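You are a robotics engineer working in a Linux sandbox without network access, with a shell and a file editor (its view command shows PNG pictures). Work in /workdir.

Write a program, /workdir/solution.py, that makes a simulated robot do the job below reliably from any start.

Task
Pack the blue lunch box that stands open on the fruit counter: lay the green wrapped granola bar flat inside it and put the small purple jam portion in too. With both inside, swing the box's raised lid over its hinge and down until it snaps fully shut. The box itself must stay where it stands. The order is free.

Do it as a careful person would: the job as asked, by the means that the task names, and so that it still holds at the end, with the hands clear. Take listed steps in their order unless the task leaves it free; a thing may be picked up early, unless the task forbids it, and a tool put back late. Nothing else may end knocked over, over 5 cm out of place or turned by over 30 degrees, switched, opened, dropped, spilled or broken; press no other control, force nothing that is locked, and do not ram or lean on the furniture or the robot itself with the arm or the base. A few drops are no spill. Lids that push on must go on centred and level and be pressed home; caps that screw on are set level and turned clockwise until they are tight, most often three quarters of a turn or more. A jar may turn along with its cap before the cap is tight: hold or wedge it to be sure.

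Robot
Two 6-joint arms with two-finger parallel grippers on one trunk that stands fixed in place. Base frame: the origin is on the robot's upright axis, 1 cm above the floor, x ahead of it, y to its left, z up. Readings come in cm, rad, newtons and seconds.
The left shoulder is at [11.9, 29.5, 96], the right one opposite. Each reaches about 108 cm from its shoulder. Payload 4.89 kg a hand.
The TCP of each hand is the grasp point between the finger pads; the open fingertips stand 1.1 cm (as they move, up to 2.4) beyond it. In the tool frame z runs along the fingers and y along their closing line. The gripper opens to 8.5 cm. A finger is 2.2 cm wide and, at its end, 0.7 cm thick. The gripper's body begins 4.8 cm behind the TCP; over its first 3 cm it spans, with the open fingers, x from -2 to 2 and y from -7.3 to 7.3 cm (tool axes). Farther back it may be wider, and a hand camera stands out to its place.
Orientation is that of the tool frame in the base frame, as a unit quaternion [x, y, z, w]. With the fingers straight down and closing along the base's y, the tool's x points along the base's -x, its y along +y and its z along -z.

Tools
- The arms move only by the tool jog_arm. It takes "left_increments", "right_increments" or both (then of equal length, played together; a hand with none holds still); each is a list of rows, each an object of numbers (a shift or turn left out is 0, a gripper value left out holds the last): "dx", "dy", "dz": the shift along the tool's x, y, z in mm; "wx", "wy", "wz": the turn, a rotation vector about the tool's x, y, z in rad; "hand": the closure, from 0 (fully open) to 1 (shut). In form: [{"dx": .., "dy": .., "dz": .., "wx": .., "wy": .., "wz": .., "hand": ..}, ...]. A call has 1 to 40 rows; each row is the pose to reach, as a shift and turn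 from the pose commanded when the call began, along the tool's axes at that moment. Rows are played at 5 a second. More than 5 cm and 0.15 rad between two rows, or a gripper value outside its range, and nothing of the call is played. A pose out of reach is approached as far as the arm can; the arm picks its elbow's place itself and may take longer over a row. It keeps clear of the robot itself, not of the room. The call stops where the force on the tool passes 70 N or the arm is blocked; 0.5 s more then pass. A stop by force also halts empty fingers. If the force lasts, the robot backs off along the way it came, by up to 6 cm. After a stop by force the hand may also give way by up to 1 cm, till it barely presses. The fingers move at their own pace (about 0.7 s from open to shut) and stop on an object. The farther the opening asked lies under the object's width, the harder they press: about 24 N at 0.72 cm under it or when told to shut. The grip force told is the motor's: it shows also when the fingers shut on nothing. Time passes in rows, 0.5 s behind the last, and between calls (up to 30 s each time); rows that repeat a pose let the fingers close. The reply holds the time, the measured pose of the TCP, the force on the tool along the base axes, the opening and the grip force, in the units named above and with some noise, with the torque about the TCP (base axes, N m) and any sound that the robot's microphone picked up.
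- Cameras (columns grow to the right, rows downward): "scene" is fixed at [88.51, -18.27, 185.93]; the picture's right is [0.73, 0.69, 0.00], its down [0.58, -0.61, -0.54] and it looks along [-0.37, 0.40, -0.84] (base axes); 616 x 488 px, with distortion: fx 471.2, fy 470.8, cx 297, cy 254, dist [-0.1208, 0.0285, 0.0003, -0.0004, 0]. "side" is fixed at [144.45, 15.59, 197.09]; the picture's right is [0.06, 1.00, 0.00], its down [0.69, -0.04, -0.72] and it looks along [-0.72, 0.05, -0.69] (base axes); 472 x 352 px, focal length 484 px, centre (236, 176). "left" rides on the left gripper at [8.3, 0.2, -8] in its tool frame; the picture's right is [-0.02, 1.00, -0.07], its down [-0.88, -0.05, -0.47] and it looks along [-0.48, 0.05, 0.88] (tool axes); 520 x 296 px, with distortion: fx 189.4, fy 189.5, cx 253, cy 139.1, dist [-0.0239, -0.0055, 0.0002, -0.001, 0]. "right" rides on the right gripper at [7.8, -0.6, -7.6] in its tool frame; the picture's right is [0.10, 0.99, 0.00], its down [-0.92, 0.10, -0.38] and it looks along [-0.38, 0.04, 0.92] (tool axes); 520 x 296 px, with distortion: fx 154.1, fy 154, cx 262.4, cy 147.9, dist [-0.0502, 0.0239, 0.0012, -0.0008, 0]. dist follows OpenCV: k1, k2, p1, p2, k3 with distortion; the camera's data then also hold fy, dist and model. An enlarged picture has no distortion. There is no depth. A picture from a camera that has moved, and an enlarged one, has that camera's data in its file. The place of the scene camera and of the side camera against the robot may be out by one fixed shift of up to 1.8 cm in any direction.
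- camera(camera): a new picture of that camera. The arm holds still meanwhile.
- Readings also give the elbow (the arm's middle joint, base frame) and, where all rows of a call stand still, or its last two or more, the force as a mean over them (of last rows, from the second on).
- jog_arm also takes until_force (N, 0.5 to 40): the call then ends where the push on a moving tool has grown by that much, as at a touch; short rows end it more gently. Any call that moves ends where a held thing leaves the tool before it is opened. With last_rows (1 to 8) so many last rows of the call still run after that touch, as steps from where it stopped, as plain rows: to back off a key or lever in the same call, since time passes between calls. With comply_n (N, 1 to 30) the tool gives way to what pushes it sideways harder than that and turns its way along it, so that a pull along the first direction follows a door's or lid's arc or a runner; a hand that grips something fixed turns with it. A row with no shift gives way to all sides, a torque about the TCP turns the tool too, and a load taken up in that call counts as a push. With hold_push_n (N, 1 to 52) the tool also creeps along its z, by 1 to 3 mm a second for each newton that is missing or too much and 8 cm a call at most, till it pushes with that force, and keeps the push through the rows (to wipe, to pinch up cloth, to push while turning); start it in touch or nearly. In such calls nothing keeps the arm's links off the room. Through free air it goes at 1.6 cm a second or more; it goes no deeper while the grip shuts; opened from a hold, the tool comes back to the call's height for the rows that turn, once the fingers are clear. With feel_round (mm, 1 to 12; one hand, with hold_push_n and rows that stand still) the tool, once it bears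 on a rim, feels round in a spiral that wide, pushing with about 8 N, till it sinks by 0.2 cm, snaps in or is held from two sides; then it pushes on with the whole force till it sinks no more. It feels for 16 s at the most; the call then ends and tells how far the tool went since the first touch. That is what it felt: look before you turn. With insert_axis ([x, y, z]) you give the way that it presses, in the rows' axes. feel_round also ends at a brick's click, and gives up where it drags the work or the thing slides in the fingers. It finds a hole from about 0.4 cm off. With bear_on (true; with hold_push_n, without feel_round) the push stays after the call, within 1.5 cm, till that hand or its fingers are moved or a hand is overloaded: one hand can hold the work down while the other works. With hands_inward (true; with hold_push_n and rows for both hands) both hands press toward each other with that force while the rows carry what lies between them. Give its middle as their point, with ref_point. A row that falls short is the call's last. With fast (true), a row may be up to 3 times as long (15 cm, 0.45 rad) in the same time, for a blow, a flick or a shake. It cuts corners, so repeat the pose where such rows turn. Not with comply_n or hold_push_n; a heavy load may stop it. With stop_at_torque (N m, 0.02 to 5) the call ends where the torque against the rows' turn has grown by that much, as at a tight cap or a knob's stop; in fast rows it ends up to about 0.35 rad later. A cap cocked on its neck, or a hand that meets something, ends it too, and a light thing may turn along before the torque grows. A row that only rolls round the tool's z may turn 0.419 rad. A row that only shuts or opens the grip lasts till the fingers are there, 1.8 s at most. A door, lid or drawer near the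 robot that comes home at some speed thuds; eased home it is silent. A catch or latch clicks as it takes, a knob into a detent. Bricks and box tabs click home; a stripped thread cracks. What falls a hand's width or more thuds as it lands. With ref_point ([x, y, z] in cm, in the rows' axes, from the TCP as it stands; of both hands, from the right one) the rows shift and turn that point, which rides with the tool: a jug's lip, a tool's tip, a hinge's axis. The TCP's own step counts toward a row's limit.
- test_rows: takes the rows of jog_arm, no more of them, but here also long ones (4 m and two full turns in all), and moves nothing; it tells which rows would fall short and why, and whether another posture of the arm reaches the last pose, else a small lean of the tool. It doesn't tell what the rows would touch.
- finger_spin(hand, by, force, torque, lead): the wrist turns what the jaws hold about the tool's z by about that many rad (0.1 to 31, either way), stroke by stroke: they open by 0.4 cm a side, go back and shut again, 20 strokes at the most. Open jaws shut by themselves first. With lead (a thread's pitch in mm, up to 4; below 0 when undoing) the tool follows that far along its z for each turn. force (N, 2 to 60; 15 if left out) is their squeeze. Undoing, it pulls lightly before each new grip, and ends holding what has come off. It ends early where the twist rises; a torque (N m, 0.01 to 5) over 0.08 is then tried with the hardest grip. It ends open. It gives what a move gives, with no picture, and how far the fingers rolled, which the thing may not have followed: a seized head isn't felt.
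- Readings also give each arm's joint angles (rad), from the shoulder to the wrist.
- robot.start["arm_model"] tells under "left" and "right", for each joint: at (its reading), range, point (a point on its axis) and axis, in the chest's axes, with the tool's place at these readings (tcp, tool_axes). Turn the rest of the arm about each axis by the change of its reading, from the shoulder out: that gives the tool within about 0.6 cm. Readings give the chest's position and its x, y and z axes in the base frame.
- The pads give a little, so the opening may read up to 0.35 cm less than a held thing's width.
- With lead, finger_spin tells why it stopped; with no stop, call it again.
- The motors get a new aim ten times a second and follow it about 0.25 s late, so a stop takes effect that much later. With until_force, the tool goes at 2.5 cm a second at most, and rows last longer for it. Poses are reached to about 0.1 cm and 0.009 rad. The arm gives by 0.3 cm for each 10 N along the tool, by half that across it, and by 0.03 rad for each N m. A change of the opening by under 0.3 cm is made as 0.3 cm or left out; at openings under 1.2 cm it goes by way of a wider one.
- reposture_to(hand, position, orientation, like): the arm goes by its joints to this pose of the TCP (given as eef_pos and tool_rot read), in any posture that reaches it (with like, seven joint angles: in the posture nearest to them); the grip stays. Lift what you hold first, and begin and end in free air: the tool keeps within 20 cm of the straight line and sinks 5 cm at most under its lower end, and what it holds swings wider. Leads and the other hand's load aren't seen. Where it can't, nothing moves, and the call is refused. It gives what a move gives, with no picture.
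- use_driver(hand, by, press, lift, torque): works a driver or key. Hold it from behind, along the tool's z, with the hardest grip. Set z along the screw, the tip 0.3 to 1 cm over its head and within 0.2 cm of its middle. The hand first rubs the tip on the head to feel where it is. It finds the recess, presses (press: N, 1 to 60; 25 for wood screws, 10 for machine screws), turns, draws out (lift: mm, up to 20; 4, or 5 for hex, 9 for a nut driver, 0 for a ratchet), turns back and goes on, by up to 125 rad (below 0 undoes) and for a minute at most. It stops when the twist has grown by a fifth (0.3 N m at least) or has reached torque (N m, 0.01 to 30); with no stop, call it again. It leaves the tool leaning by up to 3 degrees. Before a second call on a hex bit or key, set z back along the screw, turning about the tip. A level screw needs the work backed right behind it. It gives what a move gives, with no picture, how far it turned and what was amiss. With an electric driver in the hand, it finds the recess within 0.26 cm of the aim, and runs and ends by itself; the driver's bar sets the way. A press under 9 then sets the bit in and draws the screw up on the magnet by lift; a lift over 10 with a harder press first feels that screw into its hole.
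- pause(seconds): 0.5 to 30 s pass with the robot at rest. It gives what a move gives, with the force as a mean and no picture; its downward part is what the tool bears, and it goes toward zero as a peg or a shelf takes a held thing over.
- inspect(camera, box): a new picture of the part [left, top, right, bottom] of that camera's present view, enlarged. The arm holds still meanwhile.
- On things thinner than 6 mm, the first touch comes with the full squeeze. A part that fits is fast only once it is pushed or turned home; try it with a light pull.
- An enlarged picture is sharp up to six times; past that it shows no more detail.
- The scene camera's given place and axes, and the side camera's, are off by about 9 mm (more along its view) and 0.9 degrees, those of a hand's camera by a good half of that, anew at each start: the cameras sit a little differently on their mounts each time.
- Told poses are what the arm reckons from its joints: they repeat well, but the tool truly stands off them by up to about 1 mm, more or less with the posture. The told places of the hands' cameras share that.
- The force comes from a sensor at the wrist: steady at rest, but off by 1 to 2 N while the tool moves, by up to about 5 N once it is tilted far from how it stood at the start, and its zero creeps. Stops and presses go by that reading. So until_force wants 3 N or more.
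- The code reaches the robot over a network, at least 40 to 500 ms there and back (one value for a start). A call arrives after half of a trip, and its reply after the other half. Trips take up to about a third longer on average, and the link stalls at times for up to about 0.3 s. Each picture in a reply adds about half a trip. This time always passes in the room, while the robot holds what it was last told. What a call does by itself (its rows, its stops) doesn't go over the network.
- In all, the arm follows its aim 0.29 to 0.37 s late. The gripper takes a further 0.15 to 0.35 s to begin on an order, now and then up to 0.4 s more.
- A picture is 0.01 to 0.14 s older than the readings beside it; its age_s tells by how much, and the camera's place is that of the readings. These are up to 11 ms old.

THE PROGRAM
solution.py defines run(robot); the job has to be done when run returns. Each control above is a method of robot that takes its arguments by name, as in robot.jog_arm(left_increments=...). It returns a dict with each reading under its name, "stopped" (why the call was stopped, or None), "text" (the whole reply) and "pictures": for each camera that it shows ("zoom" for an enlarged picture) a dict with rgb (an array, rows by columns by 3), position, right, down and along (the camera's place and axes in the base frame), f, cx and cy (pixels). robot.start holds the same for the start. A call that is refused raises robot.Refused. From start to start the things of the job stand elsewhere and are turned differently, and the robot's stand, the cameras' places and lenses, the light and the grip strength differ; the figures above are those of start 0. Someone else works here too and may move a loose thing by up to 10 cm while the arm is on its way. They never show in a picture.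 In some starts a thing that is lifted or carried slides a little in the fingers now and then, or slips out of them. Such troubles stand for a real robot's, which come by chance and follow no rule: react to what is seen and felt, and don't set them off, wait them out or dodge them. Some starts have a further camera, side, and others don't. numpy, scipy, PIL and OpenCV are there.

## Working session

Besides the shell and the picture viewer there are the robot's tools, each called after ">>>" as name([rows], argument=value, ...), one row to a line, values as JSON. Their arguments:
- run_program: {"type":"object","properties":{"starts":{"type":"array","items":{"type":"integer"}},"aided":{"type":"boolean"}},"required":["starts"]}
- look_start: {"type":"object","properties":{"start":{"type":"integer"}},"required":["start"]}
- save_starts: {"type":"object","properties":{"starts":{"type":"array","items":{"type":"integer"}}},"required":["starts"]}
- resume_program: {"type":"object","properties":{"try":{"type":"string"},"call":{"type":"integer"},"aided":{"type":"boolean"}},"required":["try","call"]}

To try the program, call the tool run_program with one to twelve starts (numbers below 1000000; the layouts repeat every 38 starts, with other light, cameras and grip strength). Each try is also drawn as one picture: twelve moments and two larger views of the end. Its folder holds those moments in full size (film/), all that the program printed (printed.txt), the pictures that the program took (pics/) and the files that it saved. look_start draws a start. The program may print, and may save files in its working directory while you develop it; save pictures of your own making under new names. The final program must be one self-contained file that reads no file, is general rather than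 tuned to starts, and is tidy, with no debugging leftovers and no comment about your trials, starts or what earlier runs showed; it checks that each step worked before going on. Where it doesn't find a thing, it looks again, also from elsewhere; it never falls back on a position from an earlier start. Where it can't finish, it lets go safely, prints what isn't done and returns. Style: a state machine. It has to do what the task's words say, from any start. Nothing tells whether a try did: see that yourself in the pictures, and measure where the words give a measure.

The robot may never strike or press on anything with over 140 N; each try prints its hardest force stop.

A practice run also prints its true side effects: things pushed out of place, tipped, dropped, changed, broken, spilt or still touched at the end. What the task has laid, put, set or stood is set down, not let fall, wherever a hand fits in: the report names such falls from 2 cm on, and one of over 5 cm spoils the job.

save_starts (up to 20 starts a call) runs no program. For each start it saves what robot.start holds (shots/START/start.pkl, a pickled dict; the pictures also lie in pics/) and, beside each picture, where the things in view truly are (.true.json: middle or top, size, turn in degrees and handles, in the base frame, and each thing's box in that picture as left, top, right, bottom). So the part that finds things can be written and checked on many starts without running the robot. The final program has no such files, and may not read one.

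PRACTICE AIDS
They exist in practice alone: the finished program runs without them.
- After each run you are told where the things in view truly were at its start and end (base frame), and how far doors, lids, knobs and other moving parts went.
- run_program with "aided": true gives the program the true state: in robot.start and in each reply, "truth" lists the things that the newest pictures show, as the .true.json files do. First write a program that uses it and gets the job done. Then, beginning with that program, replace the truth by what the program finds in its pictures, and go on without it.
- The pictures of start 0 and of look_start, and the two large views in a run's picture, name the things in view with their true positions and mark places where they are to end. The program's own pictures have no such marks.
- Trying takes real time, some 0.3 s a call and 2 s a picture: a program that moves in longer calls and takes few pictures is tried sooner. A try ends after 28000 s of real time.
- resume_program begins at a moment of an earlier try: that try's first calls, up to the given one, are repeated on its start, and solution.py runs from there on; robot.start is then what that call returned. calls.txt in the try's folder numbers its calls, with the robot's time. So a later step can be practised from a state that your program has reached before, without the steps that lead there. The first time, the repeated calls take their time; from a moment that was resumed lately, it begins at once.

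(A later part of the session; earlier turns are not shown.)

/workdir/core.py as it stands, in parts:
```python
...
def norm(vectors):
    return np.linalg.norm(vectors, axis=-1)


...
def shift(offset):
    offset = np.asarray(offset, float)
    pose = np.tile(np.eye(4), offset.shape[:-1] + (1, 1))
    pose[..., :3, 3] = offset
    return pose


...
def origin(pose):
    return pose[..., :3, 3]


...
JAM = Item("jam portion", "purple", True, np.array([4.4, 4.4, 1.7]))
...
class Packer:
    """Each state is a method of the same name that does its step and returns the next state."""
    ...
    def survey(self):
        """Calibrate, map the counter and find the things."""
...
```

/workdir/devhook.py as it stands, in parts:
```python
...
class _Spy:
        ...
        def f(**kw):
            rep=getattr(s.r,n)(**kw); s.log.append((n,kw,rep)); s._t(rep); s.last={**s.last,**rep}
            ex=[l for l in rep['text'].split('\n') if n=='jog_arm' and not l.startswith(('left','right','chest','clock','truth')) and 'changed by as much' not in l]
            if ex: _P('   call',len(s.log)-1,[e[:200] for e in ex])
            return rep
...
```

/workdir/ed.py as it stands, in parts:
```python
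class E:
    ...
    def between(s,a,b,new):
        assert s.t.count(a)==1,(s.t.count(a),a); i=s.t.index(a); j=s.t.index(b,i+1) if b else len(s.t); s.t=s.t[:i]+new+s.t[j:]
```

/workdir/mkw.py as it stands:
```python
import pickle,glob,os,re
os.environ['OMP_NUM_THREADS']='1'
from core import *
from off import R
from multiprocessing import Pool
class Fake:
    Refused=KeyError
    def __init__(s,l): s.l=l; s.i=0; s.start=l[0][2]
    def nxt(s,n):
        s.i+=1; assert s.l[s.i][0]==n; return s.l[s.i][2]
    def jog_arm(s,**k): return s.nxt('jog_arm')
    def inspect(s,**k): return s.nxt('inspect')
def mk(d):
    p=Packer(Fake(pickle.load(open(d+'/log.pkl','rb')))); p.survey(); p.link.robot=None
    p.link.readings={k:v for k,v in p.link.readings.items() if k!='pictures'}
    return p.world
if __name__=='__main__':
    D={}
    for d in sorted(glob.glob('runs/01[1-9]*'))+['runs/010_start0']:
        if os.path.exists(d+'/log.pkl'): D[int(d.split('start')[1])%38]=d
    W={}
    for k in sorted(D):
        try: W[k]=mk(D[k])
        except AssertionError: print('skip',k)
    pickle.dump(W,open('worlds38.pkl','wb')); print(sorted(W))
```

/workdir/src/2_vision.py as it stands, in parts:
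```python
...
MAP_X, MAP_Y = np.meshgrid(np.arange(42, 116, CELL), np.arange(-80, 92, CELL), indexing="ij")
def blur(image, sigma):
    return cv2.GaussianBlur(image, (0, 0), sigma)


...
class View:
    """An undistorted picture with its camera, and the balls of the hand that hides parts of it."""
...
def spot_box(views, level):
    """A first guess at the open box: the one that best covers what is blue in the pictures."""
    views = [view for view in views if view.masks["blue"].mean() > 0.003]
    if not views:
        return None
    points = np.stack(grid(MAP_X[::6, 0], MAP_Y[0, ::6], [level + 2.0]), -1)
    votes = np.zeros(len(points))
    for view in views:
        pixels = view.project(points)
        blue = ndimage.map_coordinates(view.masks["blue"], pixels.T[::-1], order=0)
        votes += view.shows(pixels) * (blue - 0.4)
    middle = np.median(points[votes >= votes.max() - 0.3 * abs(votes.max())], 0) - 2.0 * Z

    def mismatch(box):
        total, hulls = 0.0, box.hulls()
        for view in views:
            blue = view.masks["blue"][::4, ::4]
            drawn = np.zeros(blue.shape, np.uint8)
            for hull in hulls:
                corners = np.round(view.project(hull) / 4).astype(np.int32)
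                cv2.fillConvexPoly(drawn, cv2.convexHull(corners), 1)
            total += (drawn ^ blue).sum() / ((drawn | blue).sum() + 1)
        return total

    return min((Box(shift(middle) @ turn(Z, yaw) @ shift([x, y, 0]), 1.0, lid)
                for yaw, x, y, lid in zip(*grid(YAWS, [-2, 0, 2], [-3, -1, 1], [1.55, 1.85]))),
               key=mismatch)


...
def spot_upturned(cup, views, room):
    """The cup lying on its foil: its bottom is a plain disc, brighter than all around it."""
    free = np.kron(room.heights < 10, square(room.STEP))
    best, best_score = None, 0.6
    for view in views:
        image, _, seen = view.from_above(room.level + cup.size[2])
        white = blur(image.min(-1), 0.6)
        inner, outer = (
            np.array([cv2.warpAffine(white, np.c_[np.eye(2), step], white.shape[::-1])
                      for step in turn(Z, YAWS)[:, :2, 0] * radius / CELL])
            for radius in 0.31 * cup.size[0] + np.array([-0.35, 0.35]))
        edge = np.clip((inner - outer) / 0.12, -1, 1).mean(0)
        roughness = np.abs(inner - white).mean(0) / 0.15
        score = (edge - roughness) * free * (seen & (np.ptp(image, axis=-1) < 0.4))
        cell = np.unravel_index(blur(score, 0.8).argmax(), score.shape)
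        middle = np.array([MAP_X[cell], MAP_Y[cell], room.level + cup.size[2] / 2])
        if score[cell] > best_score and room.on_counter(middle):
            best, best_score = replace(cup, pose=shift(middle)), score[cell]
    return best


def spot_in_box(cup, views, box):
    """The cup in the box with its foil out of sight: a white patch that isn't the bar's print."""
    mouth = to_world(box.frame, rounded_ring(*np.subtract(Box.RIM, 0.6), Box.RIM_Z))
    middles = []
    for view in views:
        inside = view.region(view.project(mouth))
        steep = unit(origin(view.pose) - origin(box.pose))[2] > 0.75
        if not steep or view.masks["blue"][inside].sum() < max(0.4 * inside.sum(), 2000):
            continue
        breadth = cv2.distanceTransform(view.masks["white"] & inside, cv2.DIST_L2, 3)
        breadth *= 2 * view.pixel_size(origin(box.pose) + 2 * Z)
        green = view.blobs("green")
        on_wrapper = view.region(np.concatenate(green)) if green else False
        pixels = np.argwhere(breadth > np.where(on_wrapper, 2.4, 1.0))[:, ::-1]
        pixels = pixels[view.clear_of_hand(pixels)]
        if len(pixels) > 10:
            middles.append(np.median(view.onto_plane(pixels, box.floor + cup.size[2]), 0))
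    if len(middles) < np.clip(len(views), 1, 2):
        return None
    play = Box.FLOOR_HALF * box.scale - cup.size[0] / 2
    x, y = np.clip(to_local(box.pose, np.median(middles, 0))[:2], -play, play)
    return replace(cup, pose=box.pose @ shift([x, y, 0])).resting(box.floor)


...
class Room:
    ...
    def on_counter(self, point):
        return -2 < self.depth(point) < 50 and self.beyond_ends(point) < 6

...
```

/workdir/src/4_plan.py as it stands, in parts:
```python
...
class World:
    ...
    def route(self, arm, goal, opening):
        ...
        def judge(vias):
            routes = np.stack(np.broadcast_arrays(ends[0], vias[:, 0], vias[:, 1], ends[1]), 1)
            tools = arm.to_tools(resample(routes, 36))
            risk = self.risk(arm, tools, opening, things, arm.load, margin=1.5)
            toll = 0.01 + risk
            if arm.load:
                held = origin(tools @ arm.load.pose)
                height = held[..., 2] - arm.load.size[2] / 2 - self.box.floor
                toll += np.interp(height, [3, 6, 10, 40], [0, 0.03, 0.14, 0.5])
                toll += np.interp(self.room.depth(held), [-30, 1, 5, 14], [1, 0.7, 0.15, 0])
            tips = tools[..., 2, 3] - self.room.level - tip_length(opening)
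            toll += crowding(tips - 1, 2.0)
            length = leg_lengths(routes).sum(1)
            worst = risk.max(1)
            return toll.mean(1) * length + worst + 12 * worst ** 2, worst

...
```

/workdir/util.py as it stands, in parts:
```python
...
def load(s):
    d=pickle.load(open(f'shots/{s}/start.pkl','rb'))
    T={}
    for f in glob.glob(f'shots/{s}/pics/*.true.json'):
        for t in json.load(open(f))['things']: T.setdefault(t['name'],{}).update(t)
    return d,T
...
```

```bash
cd /workdir; cat > tmp1.py <<'EOF'
from ed import E
with E('src/4_plan.py') as e:
    e.r('np.interp(height, [3, 6, 10, 40], [0, 0.03, 0.14, 0.5])','np.interp(height, [3, 6, 13, 20, 40], [0, 0.03, 0.18, 0.55, 0.9])')
    e.r('[-30, 1, 5, 14], [1, 0.7, 0.15, 0]','[-30, 0, 4, 14], [0.9, 0.65, 0.12, 0]')
with E('src/2_vision.py') as e:
    e.between('''    best, best_score = None, 0.6''','''    for view in views:
        image, _, seen''','''    scores = [np.zeros(MAP_X.shape)]
''')
    e.between('''        cell = np.unravel_index(blur(score''','''def spot_in_box''','''        scores.append(ndimage.maximum_filter(score, 3))
    agreed = np.sort(scores, 0)[-np.clip(len(views), 1, 2)]
    cell = np.unravel_index(blur(agreed, 0.8).argmax(), agreed.shape)
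    middle = np.array([MAP_X[cell], MAP_Y[cell], room.level + cup.size[2] / 2])
    found = agreed[cell] > 0.6 and room.on_counter(middle)
    return replace(cup, pose=shift(middle)) if found else None


''')
EOF
python3 tmp1.py; ./build.sh; cat > tmp2.py <<'EOF'
from mkw import *
import sys
for d in ['019_start25','015_start30','019_start15','014_start30','017_start128','014_start5']:
    l=pickle.load(open('runs/'+d+'/log.pkl','rb'));f=Fake(l);p=Packer(f);p.survey();w=p.world;A={a.name:a for a in p.arms};prev=None;T={};out=[]
    for i in range(f.i+1,len(l)):
        n,k,r=l[i];p.link.readings.update(r)
        for t in r.get('truth') or []: T[t['name']]=t
        if n=='inspect' and k['camera'] in A:
            v=View(r['pictures']['zoom'],A[k['camera']]);cup=w.items[JAM.name]
            g=spot_upturned(cup,[v],w.room);g2=prev and g and spot_upturned(cup,[prev,v],w.room);prev=v
            t=T.get(JAM.name,{'centre':[0,0,0],'tilt':-1})
            if g: out.append('%d:e%.1f t%d%s'%(i,norm(origin(g.pose)-t['centre']),t['tilt'],' BOTH e%.1f'%norm(origin(g2.pose)-t['centre']) if g2 else ''))
    print(d,' | '.join(out))
EOF
python3 tmp2.py;  python3 off3.py | tr '|' '\n' | grep -E "off[1-9]|top[12][0-9]|^[0-9.]*$"
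```

```text
019_start25 109:e0.2 t180 | 111:e0.2 t180 BOTH e0.2 | 113:e0.2 t180 BOTH e0.2 | 115:e0.2 t180 BOTH e0.2 | 117:e0.2 t180 BOTH e0.2 | 119:e0.2 t180 BOTH e0.2 | 122:e0.2 t180 BOTH e0.2
015_start30 54:e33.3 t0 | 129:e0.3 t180 | 133:e0.2 t180 BOTH e0.2 | 135:e0.2 t180 BOTH e0.2 | 138:e0.2 t180 BOTH e0.2 | 140:e0.2 t180 BOTH e0.2 | 142:e0.2 t180 BOTH e0.2 | 144:e0.2 t180 BOTH e0.2
019_start15 44:e19.0 t0 | 75:e35.9 t0 | 98:e54.2 t0 | 110:e60.4 t0 | 158:e0.3 t180 | 160:e0.3 t180 BOTH e0.3 | 163:e0.4 t180 BOTH e0.4 | 165:e0.3 t180 BOTH e0.3 | 167:e0.3 t180 BOTH e0.3 | 169:e0.4 t180 BOTH e0.3 | 250:e158.8 t0 | 261:e178.1 t0 | 267:e180.1 t0 | 271:e180.1 t0 BOTH e180.1 | 281:e180.2 t0 | 343:e164.0 t0
014_start30 60:e37.1 t0 | 146:e0.8 t71 | 188:e4.7 t85 | 192:e6.2 t71
017_start128 
014_start5 98:e24.3 t0
 4: gr, jl off0 top13 r0.1 c0.0/0.9 
 15: gr off0 top25 r0.4 c0.0/1.6, jr, jl off0 top24 r0.0 c0.0/0.7 
 23: gr, gl off0 top21 r0.1 c0.0/0.9, jl off0 top23 r0.0 c0.0/0.8 
 25: gl off0 top25 r0.1 c0.0/0.8, jl off0 top19 r0.2 c0.0/0.8 
 27: gr off0 top24 r0.1 c0.0/0.8, jl off0 top21 r0.1 c0.3/0.7 
 29: gr, gl off0 top25 r0.0 c0.0/0.6, jr off0 top5 r2.2 c0.0/0.3, jl off0 top25 r0.2 c0.0/0.9 
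 31: gr, jl off9 top23 r0.1 c0.1/0.8 
 33: gl off0 top18 r0.2 c0.2/1.4, jl off0 top22 r0.2 c0.0/1.4 
 36: gr off0 top24 r0.1 c0.0/1.3, jr off0 top22 r3.1 c5.8/0.7 
 37: gl off1 top6 r0.0 c0.1/0.5, jl
9.82235564706374
```

```bash
cd /workdir; ls; wc -l src/*.py; cat build.sh; cat src/1_geometry.py src/2_vision.py
```

```text
base0.py
build.sh
cal.pkl
cal2.py
cal_test.py
col.py
core.py
devhook.py
ed.py
lg.sh
lv.py
mkw.py
mont.py
off.py
off2.py
off3.py
pics
runs
shape.py
shots
slide.py
solution.py
src
src_v1
src_v2
start0
summ.py
t_drag.py
t_few.py
t_high.py
t_off.py
t_rim.py
tmp1.py
tmp2.py
tmp3.py
util.py
v
worlds.pkl
worlds38.pkl
  259 src/1_geometry.py
  385 src/2_vision.py
  205 src/3_arm.py
  354 src/4_plan.py
  475 src/5_machine.py
 1678 total
#!/bin/sh
cd /workdir; cat src/[1-5]_*.py > core.py
if [ "$1" = final ]; then cp core.py solution.py; else cat core.py devhook.py $1 > solution.py; fi
"""Pack the granola bar and the jam portion into the lunch box and snap its lid shut.

Both hands first survey the counter. Its speckle, seen from many sides, calibrates the hand
cameras and gives the counter's height and a map of the free space. Shape models are fitted to
the outlines of the coloured things. Grips, places and routes are chosen against these models,
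and a state machine (Packer, at the end) carries them out and checks every step.

Lengths are in cm, angles in rad, forces in N. A pose is a 4 x 4 matrix in the base frame.
"""
import itertools
from dataclasses import dataclass, replace
from enum import Enum, auto

import cv2
import numpy as np
from scipy import ndimage, stats
from scipy.optimize import least_squares
from scipy.spatial.transform import Rotation

X, Y, Z = np.eye(3)
YAWS = np.arange(24) * np.pi / 12
LEANS = np.radians([0, 12, -12, 24, -24, 36, -36])

OPEN = 8.5           # the gripper's full opening
FINGER_HALF = 1.1    # half the width of a finger
LINK_RADIUS = 4.4    # half the thickness of wrist and forearm
HOVER = 5.6          # height from which the empty hand goes straight down on a thing
GRIP_PLAY = 1.5      # how much wider than a thing the fingers come down around it
RELEASE_PLAY = 0.8   # the same where there is little room, as in the box
TOUCH = 3.5          # the force that counts as a touch
IMPOSSIBLE = 1e3     # the cost of a pose that the arm can't take


class Setback(Exception):
    """A step went wrong in a way that is worth another try."""


class Failure(Exception):
    """The job can't be finished."""


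# ---------------------------------------------------------------------------------- geometry

def norm(vectors):
    return np.linalg.norm(vectors, axis=-1)


def unit(vectors):
    return vectors / (norm(vectors)[..., None] + 1e-9)


def grid(*values):
    """All combinations of the given values, as one flat array for each."""
    return [column.ravel() for column in np.meshgrid(*values, indexing="ij")]


def shift(offset):
    offset = np.asarray(offset, float)
    pose = np.tile(np.eye(4), offset.shape[:-1] + (1, 1))
    pose[..., :3, 3] = offset
    return pose


def turn(axis, angle=1.0):
    vector = np.multiply.outer(angle, axis)
    pose = shift(np.zeros_like(vector))
    pose[..., :3, :3] = Rotation.from_rotvec(vector).as_matrix()
    return pose


def pose_from(position, *axes):
    pose = shift(position)
    pose[..., :3, :3] = np.stack(axes, -1)
    return pose


def origin(pose):
    return pose[..., :3, 3]


def heading(pose):
    return np.arctan2(pose[..., 1, 0], pose[..., 0, 0])


def angle_between(first, second):
    trace = (first[..., :3, :3] * second[..., :3, :3]).sum((-1, -2))
    return np.arccos(np.clip((trace - 1) / 2, -1, 1))


def to_world(pose, points):
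    return points @ np.swapaxes(pose[..., :3, :3], -1, -2) + pose[..., None, :3, 3]


def to_local(pose, points):
    return (points - pose[:3, 3]) @ pose[:3, :3]


def pointing_down(yaw, lean=0.0):
    """The tool's axes with the camera behind and the fingertips leaning ahead, facing yaw."""
    return turn(Z, yaw) @ turn(Y, np.pi - lean)


def rounded_ring(half_x, half_y, radius, height):
    """Points around a level rounded rectangle."""
    arc = np.linspace(0, np.pi / 2, 6)
    corner = np.c_[half_x + radius * (np.cos(arc) - 1), half_y + radius * (np.sin(arc) - 1),
                   np.full(len(arc), height)]
    return np.concatenate([corner * [i, j, 1] for i in (1, -1) for j in (1, -1)])


def corner_distance(first, second):
    """Signed distance from the overlap of two regions whose borders meet at right angles."""
    outside = np.hypot(np.maximum(first, 0), np.maximum(second, 0))
    return outside + np.minimum(np.maximum(first, second), 0)


def ring_distance(points, half_x, half_y, radius):
    """Signed distance from a rounded rectangle, seen from above."""
    return corner_distance(np.abs(points[..., 0]) - half_x + radius,
                           np.abs(points[..., 1]) - half_y + radius) - radius


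def crowding(gap, margin):
    """The cost of a gap: none from the margin on, 1 at a touch, steep beyond."""
    return np.clip(1 - gap / margin, 0, 1) ** 3 + 4 * np.maximum(-gap, 0) / margin


# ------------------------------------------------------------------------------------ things

@dataclass(eq=False)
class Box:
    """The lunch box. Its x runs along the hinge and its y toward it; sizes are at scale 1."""
    pose: np.ndarray
    scale: float
    lid: float

    colour = "blue"
    HINGE = np.array([0.0, 7.05, 4.5])
    RIM = (10.35, 6.85, 2.6)
    FLOOR_HALF = np.array([9.1, 5.5])
    FLOOR_Z, RIM_Z, TOP_Z = 0.4, 4.3, 7.4
    PUSH_POINT = np.array([0.0, -4.0, TOP_Z])
    TRAY_HULL = np.r_[rounded_ring(9.3, 5.8, 2.0, 0.0), rounded_ring(9.7, 6.2, 2.0, 1.1),
                      rounded_ring(*RIM, 4.1)]
    LID_HULL = np.r_[rounded_ring(10.3, 6.8, 2.2, 4.65), rounded_ring(9.9, 6.4, 2.0, 6.85),
                     rounded_ring(8.45, 4.95, 1.1, TOP_Z)]

    @property
    def frame(self):
        return self.pose @ np.diag([self.scale] * 3 + [1.0])

    @property
    def swing(self):
        return shift(self.HINGE) @ turn(X, -self.lid) @ shift(-self.HINGE)

    @property
    def floor(self):
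        return self.pose[2, 3] + self.FLOOR_Z

    @property
    def entry_height(self):
        """How high over the floor a thing is brought in: clear of the rim, yet low."""
        return self.RIM_Z * self.scale - self.FLOOR_Z + 1.4

    @property
    def push_point(self):
        return to_world(self.frame @ self.swing, self.PUSH_POINT[None])[0]

    def hulls(self):
        return [to_world(self.frame, self.TRAY_HULL),
                to_world(self.frame @ self.swing, self.LID_HULL)]

    def rim_distance(self, points):
        return ring_distance(to_local(self.pose, points) / self.scale, *self.RIM) * self.scale

    def distance(self, points):
        """Distance from the walls and, less a berth, from the lid; the floor doesn't count."""
        tray = to_local(self.pose, points) / self.scale
        ring = ring_distance(tray, *self.RIM)
        thickness = 0.35 + 0.9 * np.clip(1 - tray[..., 2] / self.RIM_Z, 0, 1)
        walls = corner_distance(np.maximum(ring, -ring - thickness), tray[..., 2] - self.RIM_Z)
        lid = to_local(self.swing, tray) + 0.35 * Y
        ring = ring_distance(lid, 10.35, 7.25, 2.4)
        shell = corner_distance(ring, np.abs(lid[..., 2] - 5.85) - 1.55)
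        hollow = corner_distance(ring + 1.2, lid[..., 2] - 6.3)
        return np.minimum(walls, np.maximum(shell, -hollow) - 0.6) * self.scale

    def varied(self, change):
        """The box after a change of x, y, yaw, scale and the lid's angle."""
        pose = self.pose @ shift([change[0], change[1], 0]) @ turn(Z, change[2])
        return Box(pose, self.scale + change[3], self.lid + change[4])


@dataclass(eq=False)
class Item:
    """A thing to pack. The pose is that of its middle, or None while it isn't found."""
    name: str
    colour: str
    is_round: bool
    size: np.ndarray
    pose: np.ndarray = None

    @property
    def tilt(self):
        return np.arccos(min(abs(self.pose[2, 2]), 1.0))

    @property
    def any_way_round(self):
        return self.is_round and self.tilt < 0.6

    @property
    def foot(self):
        return self.pose[2, 3] - self.size[2] / 2

    @property
    def on_its_side(self):
        return self.is_round and not self.any_way_round

    def hulls(self):
        """What shows in colour: the foil on the cup, the whole of the pillow pack."""
        x, y, z = self.size / 2
        if self.is_round:
            points = rounded_ring(y, y, 0.99 * y, z)
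        else:
            points = np.r_[np.stack(grid([-x, x], [-y, y], [0.0]), -1),
                           np.stack(grid([-x, x], [-y, y], [-z, z]), -1) * [0.6, 0.45, 1]]
        return [to_world(self.pose, points)]

    def balls(self):
        """Balls (x, y, z, radius) along its border, in its own frame."""
        x, y, radius = self.size / 2
        if self.is_round:
            centres = turn(Z, np.arange(8) * np.pi / 4)[:, :3, 0] * (y - radius)
        else:
            centres = np.stack(grid(np.linspace(radius - x, x - radius, 5),
                                    [radius - y, y - radius], [0.0]), -1)
        return np.c_[centres, np.full(len(centres), radius)]

    def distance(self, points):
        x, y, z = self.size / 2
        points = to_local(self.pose, points)
        return corner_distance(ring_distance(points, x, y, y if self.is_round else 0.0),
                               np.abs(points[..., 2]) - z)

    def varied(self, change):
        """The thing after a shift and a turn in its own frame and a relative change of size."""
        return replace(self, pose=self.pose @ shift(change[:3]) @ turn(change[3:6]),
                       size=self.size * [1 + change[6], 1 + change[6], 1])

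    def resting(self, height):
        """The thing lying level on a surface of this height."""
        middle = [*origin(self.pose)[:2], height + self.size[2] / 2]
        return replace(self, pose=shift(middle) @ turn(Z, heading(self.pose)))


BAR = Item("granola bar", "green", False, np.array([12.5, 4.0, 1.6]))
JAM = Item("jam portion", "purple", True, np.array([4.4, 4.4, 1.7]))


# ------------------------------------------------------------------------------------ vision

# Lowest hue, highest hue (degrees) and lowest saturation, after white balance.
COLOURS = {"blue": (195, 243, 0.33), "green": (85, 170, 0.28), "purple": (248, 305, 0.16)}
CELL = 0.25
MAP_X, MAP_Y = np.meshgrid(np.arange(42, 116, CELL), np.arange(-80, 92, CELL), indexing="ij")


def blur(image, sigma):
    return cv2.GaussianBlur(image, (0, 0), sigma)


def square(size):
    return np.ones((size, size), np.uint8)


class View:
    """An undistorted picture with its camera, and the balls of the hand that hides parts of it."""

    def __init__(self, picture, arm=None, hand=np.zeros((0, 4))):
        self.rgb = picture["rgb"].astype(np.float32)
        self.extent = np.array(self.rgb.shape[1::-1])
        self.focal, self.centre = picture["f"], np.array([picture["cx"], picture["cy"]])
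        self.told = pose_from(*(picture[key] for key in ("position", "right", "down", "along")))
        self.arm, self.hand = arm, hand
        self.masks = self._colour_masks()

    def _colour_masks(self):
        image = blur(self.rgb, 0.7)
        high, low = image.max(-1), image.min(-1)
        grey = (low > 0.6 * high) & (high > np.median(high)) & (high < 250)
        white = np.median(image[grey], 0) if grey.any() else np.float32(200)
        hue, saturation, value = cv2.split(cv2.cvtColor(image / white, cv2.COLOR_RGB2HSV))
        masks = {"white": ((saturation < 0.25) & (value > 0.4)).astype(np.uint8)}
        for colour, (first, last, palest) in COLOURS.items():
            chroma = saturation * value * ((hue > first) & (hue < last) & (saturation > palest))
            mask = chroma > np.maximum(0.07, 0.45 * cv2.dilate(chroma, square(5)))
            masks[colour] = mask.astype(np.uint8)
        return masks

    @property
    def pose(self):
        return self.told @ self.arm.mount_error if self.arm else self.told

    def project(self, points):
        local = to_local(self.pose, points)
        return local[..., :2] / np.maximum(local[..., 2:], 0.5) * self.focal + self.centre

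    def rays(self, pixels):
        local = np.c_[(pixels - self.centre) / self.focal, np.ones(len(pixels))]
        return unit(local @ self.pose[:3, :3].T)

    def onto_plane(self, pixels, height):
        eye, rays = origin(self.pose), self.rays(pixels)
        return eye + rays * (height - eye[2]) / np.minimum(rays[:, 2:], -1e-3)

    def shows(self, pixels):
        return ((pixels > 2) & (pixels < self.extent - 3)).all(-1)

    def region(self, pixels):
        """The convex hull of the pixels, as a mask."""
        hull = cv2.convexHull(np.round(pixels).astype(np.int32))
        return cv2.fillConvexPoly(np.zeros(self.rgb.shape[:2], np.uint8), hull, 1) > 0

    def clear_of_hand(self, pixels):
        balls = self.hand[:, :3] - origin(self.pose)
        aside = norm(np.cross(self.rays(pixels)[:, None], balls))
        return (aside > self.hand[:, 3] + 0.45).all(1)

    def pixel_size(self, point):
        return to_local(self.pose, point)[2].clip(8) / self.focal

    def blobs(self, colour):
        """The borders of the patches of a colour, as pixels."""
        mask = cv2.morphologyEx(self.masks[colour], cv2.MORPH_CLOSE, square(3))
        borders, _ = cv2.findContours(mask, cv2.RETR_EXTERNAL, cv2.CHAIN_APPROX_NONE)
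        return [border[:, 0] for border in borders
                if cv2.contourArea(border) > max(12, 0.7 * len(border))]

    def outline(self, thing):
        """Pixels on the thing's own outline, not where the hand or the picture cuts it off."""
        model = self.project(np.concatenate(thing.hulls()))
        reach = 2.0 * self.focal / norm(origin(self.pose) - origin(thing.pose))
        blobs = [blob for blob in self.blobs(thing.colour)
                 if hull_distance(model, blob).min() < reach]
        if not blobs:
            return np.zeros((0, 2))
        pixels = np.concatenate(blobs).astype(float)
        if isinstance(thing, Item):
            pixels = pixels[hull_distance(pixels, pixels) > -1.5]
        pixels = pixels[self.shows(pixels) & self.clear_of_hand(pixels)]
        return pixels[::len(pixels) // 100 + 1]

    def from_above(self, height):
        """The picture laid on the map at this height: log colours, speckle, and where it holds."""
        points = np.stack([MAP_X, MAP_Y, np.full_like(MAP_X, height)], -1)
        pixels = self.project(points).astype(np.float32)
        seen = self.shows(pixels) & (unit(origin(self.pose) - points)[..., 2] > 0.42)
        image = cv2.remap(np.log(self.rgb + 10), pixels, None, cv2.INTER_LINEAR,
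                          borderMode=cv2.BORDER_REPLICATE)
        grey = image.mean(-1)
        speckle = blur(grey, 0.9) - blur(grey, 2.5)
        return image, speckle / (np.sqrt(blur(speckle ** 2, 3)) + 0.002) * seen, seen


def hull_distance(corners, pixels):
    """How far the pixels lie outside the convex hull of the corners; negative inside."""
    hull = corners[cv2.convexHull(corners.astype(np.float32), returnPoints=False).ravel()]
    normals = unit(np.roll(hull, -1, 0) - hull)[:, ::-1] * [1, -1]
    return (pixels @ normals.T - (hull * normals).sum(1)).max(1)


def fit(thing, views, freedom):
    """Fit a thing to its outlines; freedom tells how far each number of varied() may go.

    Returns the fitted thing and the share of the outline that it explains.
    """
    outlines = [(view, view.outline(thing)) for view in views]
    outlines = [(view, pixels) for view, pixels in outlines if len(pixels) >= 12]
    if not outlines:
        return thing, 0.0

    def misses(steps):
        hulls = thing.varied(steps * freedom).hulls()
        return np.concatenate([
            (np.min([hull_distance(view.project(hull), pixels) for hull in hulls], 0) + 0.4)
            * view.pixel_size(origin(thing.pose)) for view, pixels in outlines])

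    def residuals(steps, tolerance):
        miss = misses(steps) / tolerance
        return np.r_[0.3 * np.sign(miss) * np.sqrt(np.log1p(miss ** 2)), steps]

    steps = np.zeros(len(freedom))
    for tolerance in (0.6, 0.12):
        steps = least_squares(residuals, steps, args=(tolerance,), max_nfev=25, ftol=1e-4).x
    return thing.varied(steps * freedom), np.mean(np.abs(misses(steps)) < 0.35)


def spot_box(views, level):
    """A first guess at the open box: the one that best covers what is blue in the pictures."""
    views = [view for view in views if view.masks["blue"].mean() > 0.003]
    if not views:
        return None
    points = np.stack(grid(MAP_X[::6, 0], MAP_Y[0, ::6], [level + 2.0]), -1)
    votes = np.zeros(len(points))
    for view in views:
        pixels = view.project(points)
        blue = ndimage.map_coordinates(view.masks["blue"], pixels.T[::-1], order=0)
        votes += view.shows(pixels) * (blue - 0.4)
    middle = np.median(points[votes >= votes.max() - 0.3 * abs(votes.max())], 0) - 2.0 * Z

    def mismatch(box):
        total, hulls = 0.0, box.hulls()
        for view in views:
            blue = view.masks["blue"][::4, ::4]
            drawn = np.zeros(blue.shape, np.uint8)
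            for hull in hulls:
                corners = np.round(view.project(hull) / 4).astype(np.int32)
                cv2.fillConvexPoly(drawn, cv2.convexHull(corners), 1)
            total += (drawn ^ blue).sum() / ((drawn | blue).sum() + 1)
        return total

    return min((Box(shift(middle) @ turn(Z, yaw) @ shift([x, y, 0]), 1.0, lid)
                for yaw, x, y, lid in zip(*grid(YAWS, [-2, 0, 2], [-3, -1, 1], [1.55, 1.85]))),
               key=mismatch)


def spot_item(item, views, room):
    """A first guess at an item: where patches of its colour and size agree on the counter."""
    poses, weights = [], []
    for view in views:
        for blob in view.blobs(item.colour):
            border = view.onto_plane(blob, room.level + item.size[2] * 0.8)
            middle, sides, degrees = cv2.minAreaRect(border[:, :2].astype(np.float32))
            middle = np.array([*middle, room.level + item.size[2] / 2])
            ratios = np.sort(sides)[::-1] / item.size[:2]
            if room.on_counter(middle) and 0.3 < ratios[0] < 1.5 and 0.35 < ratios[1] < 1.9:
                yaw = np.radians(degrees + 90 * (sides[1] > sides[0]))
                poses.append(shift(middle) @ turn(Z, yaw))
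                weights.append(np.minimum(ratios, 1 / ratios).prod() ** 2)
    if not poses:
        return None
    middles, weights = origin(np.array(poses)), np.array(weights)
    support = (norm(middles[:, None] - middles) < 3) @ weights
    return replace(item, pose=poses[np.argmax(support * weights)])


def spot_upturned(cup, views, room):
    """The cup lying on its foil: its bottom is a plain disc, brighter than all around it."""
    free = np.kron(room.heights < 10, square(room.STEP))
    scores = [np.zeros(MAP_X.shape)]
    for view in views:
        image, _, seen = view.from_above(room.level + cup.size[2])
        white = blur(image.min(-1), 0.6)
        inner, outer = (
            np.array([cv2.warpAffine(white, np.c_[np.eye(2), step], white.shape[::-1])
                      for step in turn(Z, YAWS)[:, :2, 0] * radius / CELL])
            for radius in 0.31 * cup.size[0] + np.array([-0.35, 0.35]))
        edge = np.clip((inner - outer) / 0.12, -1, 1).mean(0)
        roughness = np.abs(inner - white).mean(0) / 0.15
        score = (edge - roughness) * free * (seen & (np.ptp(image, axis=-1) < 0.4))
        scores.append(ndimage.maximum_filter(score, 3))
    agreed = np.sort(scores, 0)[-np.clip(len(views), 1, 2)]
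    cell = np.unravel_index(blur(agreed, 0.8).argmax(), agreed.shape)
    middle = np.array([MAP_X[cell], MAP_Y[cell], room.level + cup.size[2] / 2])
    found = agreed[cell] > 0.6 and room.on_counter(middle)
    return replace(cup, pose=shift(middle)) if found else None


def spot_in_box(cup, views, box):
    """The cup in the box with its foil out of sight: a white patch that isn't the bar's print."""
    mouth = to_world(box.frame, rounded_ring(*np.subtract(Box.RIM, 0.6), Box.RIM_Z))
    middles = []
    for view in views:
        inside = view.region(view.project(mouth))
        steep = unit(origin(view.pose) - origin(box.pose))[2] > 0.75
        if not steep or view.masks["blue"][inside].sum() < max(0.4 * inside.sum(), 2000):
            continue
        breadth = cv2.distanceTransform(view.masks["white"] & inside, cv2.DIST_L2, 3)
        breadth *= 2 * view.pixel_size(origin(box.pose) + 2 * Z)
        green = view.blobs("green")
        on_wrapper = view.region(np.concatenate(green)) if green else False
        pixels = np.argwhere(breadth > np.where(on_wrapper, 2.4, 1.0))[:, ::-1]
        pixels = pixels[view.clear_of_hand(pixels)]
        if len(pixels) > 10:
            middles.append(np.median(view.onto_plane(pixels, box.floor + cup.size[2]), 0))
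    if len(middles) < np.clip(len(views), 1, 2):
        return None
    play = Box.FLOOR_HALF * box.scale - cup.size[0] / 2
    x, y = np.clip(to_local(box.pose, np.median(middles, 0))[:2], -play, play)
    return replace(cup, pose=box.pose @ shift([x, y, 0])).resting(box.floor)


def peak_offset(before, at, after):
    return (after - before) / (2 * (2 * at - before - after) + 1e-9)


def match_speckle(views, height, search):
    """Patches of counter found in two views: (view, pixels, other view, pixels) for each pair."""
    half, matches = 14, []
    rim = half + search
    flat = [(view, *view.from_above(height)[1:]) for view in views]
    cells = list(itertools.product(*(range(rim, size - rim, 20) for size in MAP_X.shape)))
    for (one, speckle, seen), (other, rival, also_seen) in itertools.combinations(flat, 2):
        both, pairs = cv2.erode((seen & also_seen).astype(np.uint8), square(2 * half + 1)), []
        for row, col in (cell for cell in cells if both[cell]):
            patch = speckle[row - half:row + half + 1, col - half:col + half + 1]
            field = rival[row - rim:row + rim + 1, col - rim:col + rim + 1]
            score = cv2.matchTemplate(field, patch, cv2.TM_CCOEFF_NORMED)
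            i, j = np.unravel_index(score.argmax(), score.shape)
            rest = score.copy()
            rest[max(i - 2, 0):i + 3, max(j - 2, 0):j + 3] = 0
            inner = min(i, j) > 0 and max(i, j) < 2 * search
            if inner and score[i, j] > max(0.4, rest.max() / 0.7):
                here = np.array([MAP_X[row, col], MAP_Y[row, col], height])
                step = np.array([i - search + peak_offset(*score[i - 1:i + 2, j]),
                                 j - search + peak_offset(*score[i, j - 1:j + 2]), 0])
                pairs.append((one.project(here), other.project(here + step * CELL)))
        if pairs:
            first, second = np.swapaxes(pairs, 0, 1)
            matches.append((one, first, other, second))
    return matches


def count_matches(matches):
    return sum(len(match[1]) for match in matches)


def calibrate(views, arms, heights):
    """Set the arms' mount errors so that the views agree on the counter; return its height."""
    spread = np.array([0.5, 0.5, 0.8, 0.01, 0.01, 0.01])

    def residuals(values, matches):
        for arm, error in zip(arms, values[1:].reshape(-1, 6) * spread):
            arm.mount_error = shift(error[:3]) @ turn(error[3:])
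        misses = [one.onto_plane(first, values[0]) - other.onto_plane(second, values[0])
                  for one, first, other, second in matches]
        return np.r_[np.concatenate(misses)[:, :2].ravel() / 0.1, values[1:]]

    height = max(heights, key=lambda height: count_matches(match_speckle(views[::2], height, 8)))
    values = np.r_[height, np.zeros(6 * len(arms))]
    for search in (16, 4):
        matches = match_speckle(views, values[0], search)
        if count_matches(matches) < 40:
            raise Setback("the counter's surface doesn't show in the pictures")
        values = least_squares(residuals, values, args=(matches,), loss="cauchy").x
        misfit = np.median(np.abs(residuals(values, matches)))
    if misfit > 2:
        raise Setback("the pictures don't agree on the counter's surface")
    return values[0]


def bare_counter(views, level):
    """For each view, the map cells where it shows the counter's colour and another's speckle."""
    images, speckles, seen = zip(*(view.from_above(level) for view in views))
    means = [blur(speckle, 4) for speckle in speckles]
    powers = [blur(speckle ** 2, 4) - mean ** 2 for speckle, mean in zip(speckles, means)]
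    bare = np.zeros((len(views),) + MAP_X.shape, bool)
    for i, j in itertools.combinations(range(len(views)), 2):
        if norm(origin(views[i].pose) - origin(views[j].pose)) > 6:
            shared = blur(speckles[i] * speckles[j], 4) - means[i] * means[j]
            alike = shared > 0.6 * np.sqrt(np.abs(powers[i] * powers[j]) + 0.01)
            bare[[i, j]] |= alike & seen[i] & seen[j]
    for cells, image in zip(bare, images):
        if cells.any():
            tint = blur(image, 1.5) - np.median(image[cells], 0)
            cells &= (np.ptp(tint, axis=-1) < 0.22) & (np.abs(tint.mean(-1)) < 0.6)
    return bare


def large_patches(mask, cells):
    labels, _ = ndimage.label(mask)
    return mask & (np.bincount(labels.ravel()) >= cells)[labels]


class Room:
    """The counter, and how high things may stand on it; what wasn't seen free counts as taken."""

    TALL = 48
    STEP = round(1 / CELL)

    def __init__(self, views, level):
        self.level = level
        self.cells = np.stack([MAP_X, MAP_Y, np.full_like(MAP_X, level + 1)],
                              -1)[::self.STEP, ::self.STEP]
        bare = bare_counter(views, level)
        surface = large_patches(ndimage.binary_opening(bare.sum(0) >= 2, square(5)), 1200)
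        if surface.sum() * CELL ** 2 < 800:
            raise Setback("too little of the counter was seen")
        self._find_borders(surface)
        self.heights = np.full(self.cells.shape[:2], self.TALL)
        for height in range(20, -1, -2):
            for view, cells in zip(views, bare & surface):
                eye = origin(view.pose)
                if eye[2] > level + height + 4:
                    behind = eye + (self.cells - eye) / (1 - height / (eye[2] - level))
                    index = np.moveaxis((behind - self.cells[0, 0])[..., :2] / CELL, -1, 0)
                    self.heights[ndimage.map_coordinates(cells, index, order=0)] = height
        depth = self.depth(self.cells)
        self.heights[(depth < -5) | ((depth < 5) & (self.beyond_ends(self.cells) < 0))] = 0
        self.heights[~large_patches(self.heights > 0, 10)] = 0
        self.field = None

    def _find_borders(self, surface):
        columns = np.flatnonzero(surface.any(0))[::4]
        front = MAP_X[surface[:, columns].argmax(0), 0]
        slope, offset = stats.siegelslopes(front, MAP_Y[0, columns])
        self.edge = shift([offset, 0, self.level]) @ turn(Z, -np.arctan(slope))
        along = to_local(self.edge, self.cells[surface[::self.STEP, ::self.STEP]])[:, 1]
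        self.ends = np.percentile(along, [0.5, 99.5])

    def depth(self, points):
        """How far behind the counter's front edge the points lie."""
        return to_local(self.edge, points)[..., 0]

    def beyond_ends(self, points):
        along = to_local(self.edge, points)[..., 1]
        return np.maximum(self.ends[0] - along, along - self.ends[1])

    def on_counter(self, point):
        return -2 < self.depth(point) < 50 and self.beyond_ends(point) < 6

    def spots(self, depths, spacing):
        """Points spread over the counter."""
        along = np.arange(self.ends[0] + 15, self.ends[1] - 10, spacing)
        return to_world(self.edge, np.stack(grid(along, depths, [0.0]), -1)[:, [1, 0, 2]])

    def cut(self, cells, height=0):
        """Lower the map where a thing with a model of its own covers or hides the counter."""
        cells = cells & (self.heights > height)
        if cells.any():
            self.heights[cells] = height
            self.heights[~large_patches(self.heights > 0, 10)] = 0
            self.field = None

    def distance(self, points):
        if self.field is None:
            solid = np.arange(self.TALL) < self.heights[..., None]
            self.field = np.where(solid, 0.5 - ndimage.distance_transform_edt(solid),
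                                  ndimage.distance_transform_edt(~solid) - 0.5)
        index = np.moveaxis(points - self.cells[0, 0], -1, 0)
        before_map = np.maximum(-index[0], 0)
        return ndimage.map_coordinates(self.field, index, order=1, mode="nearest") + before_map
```

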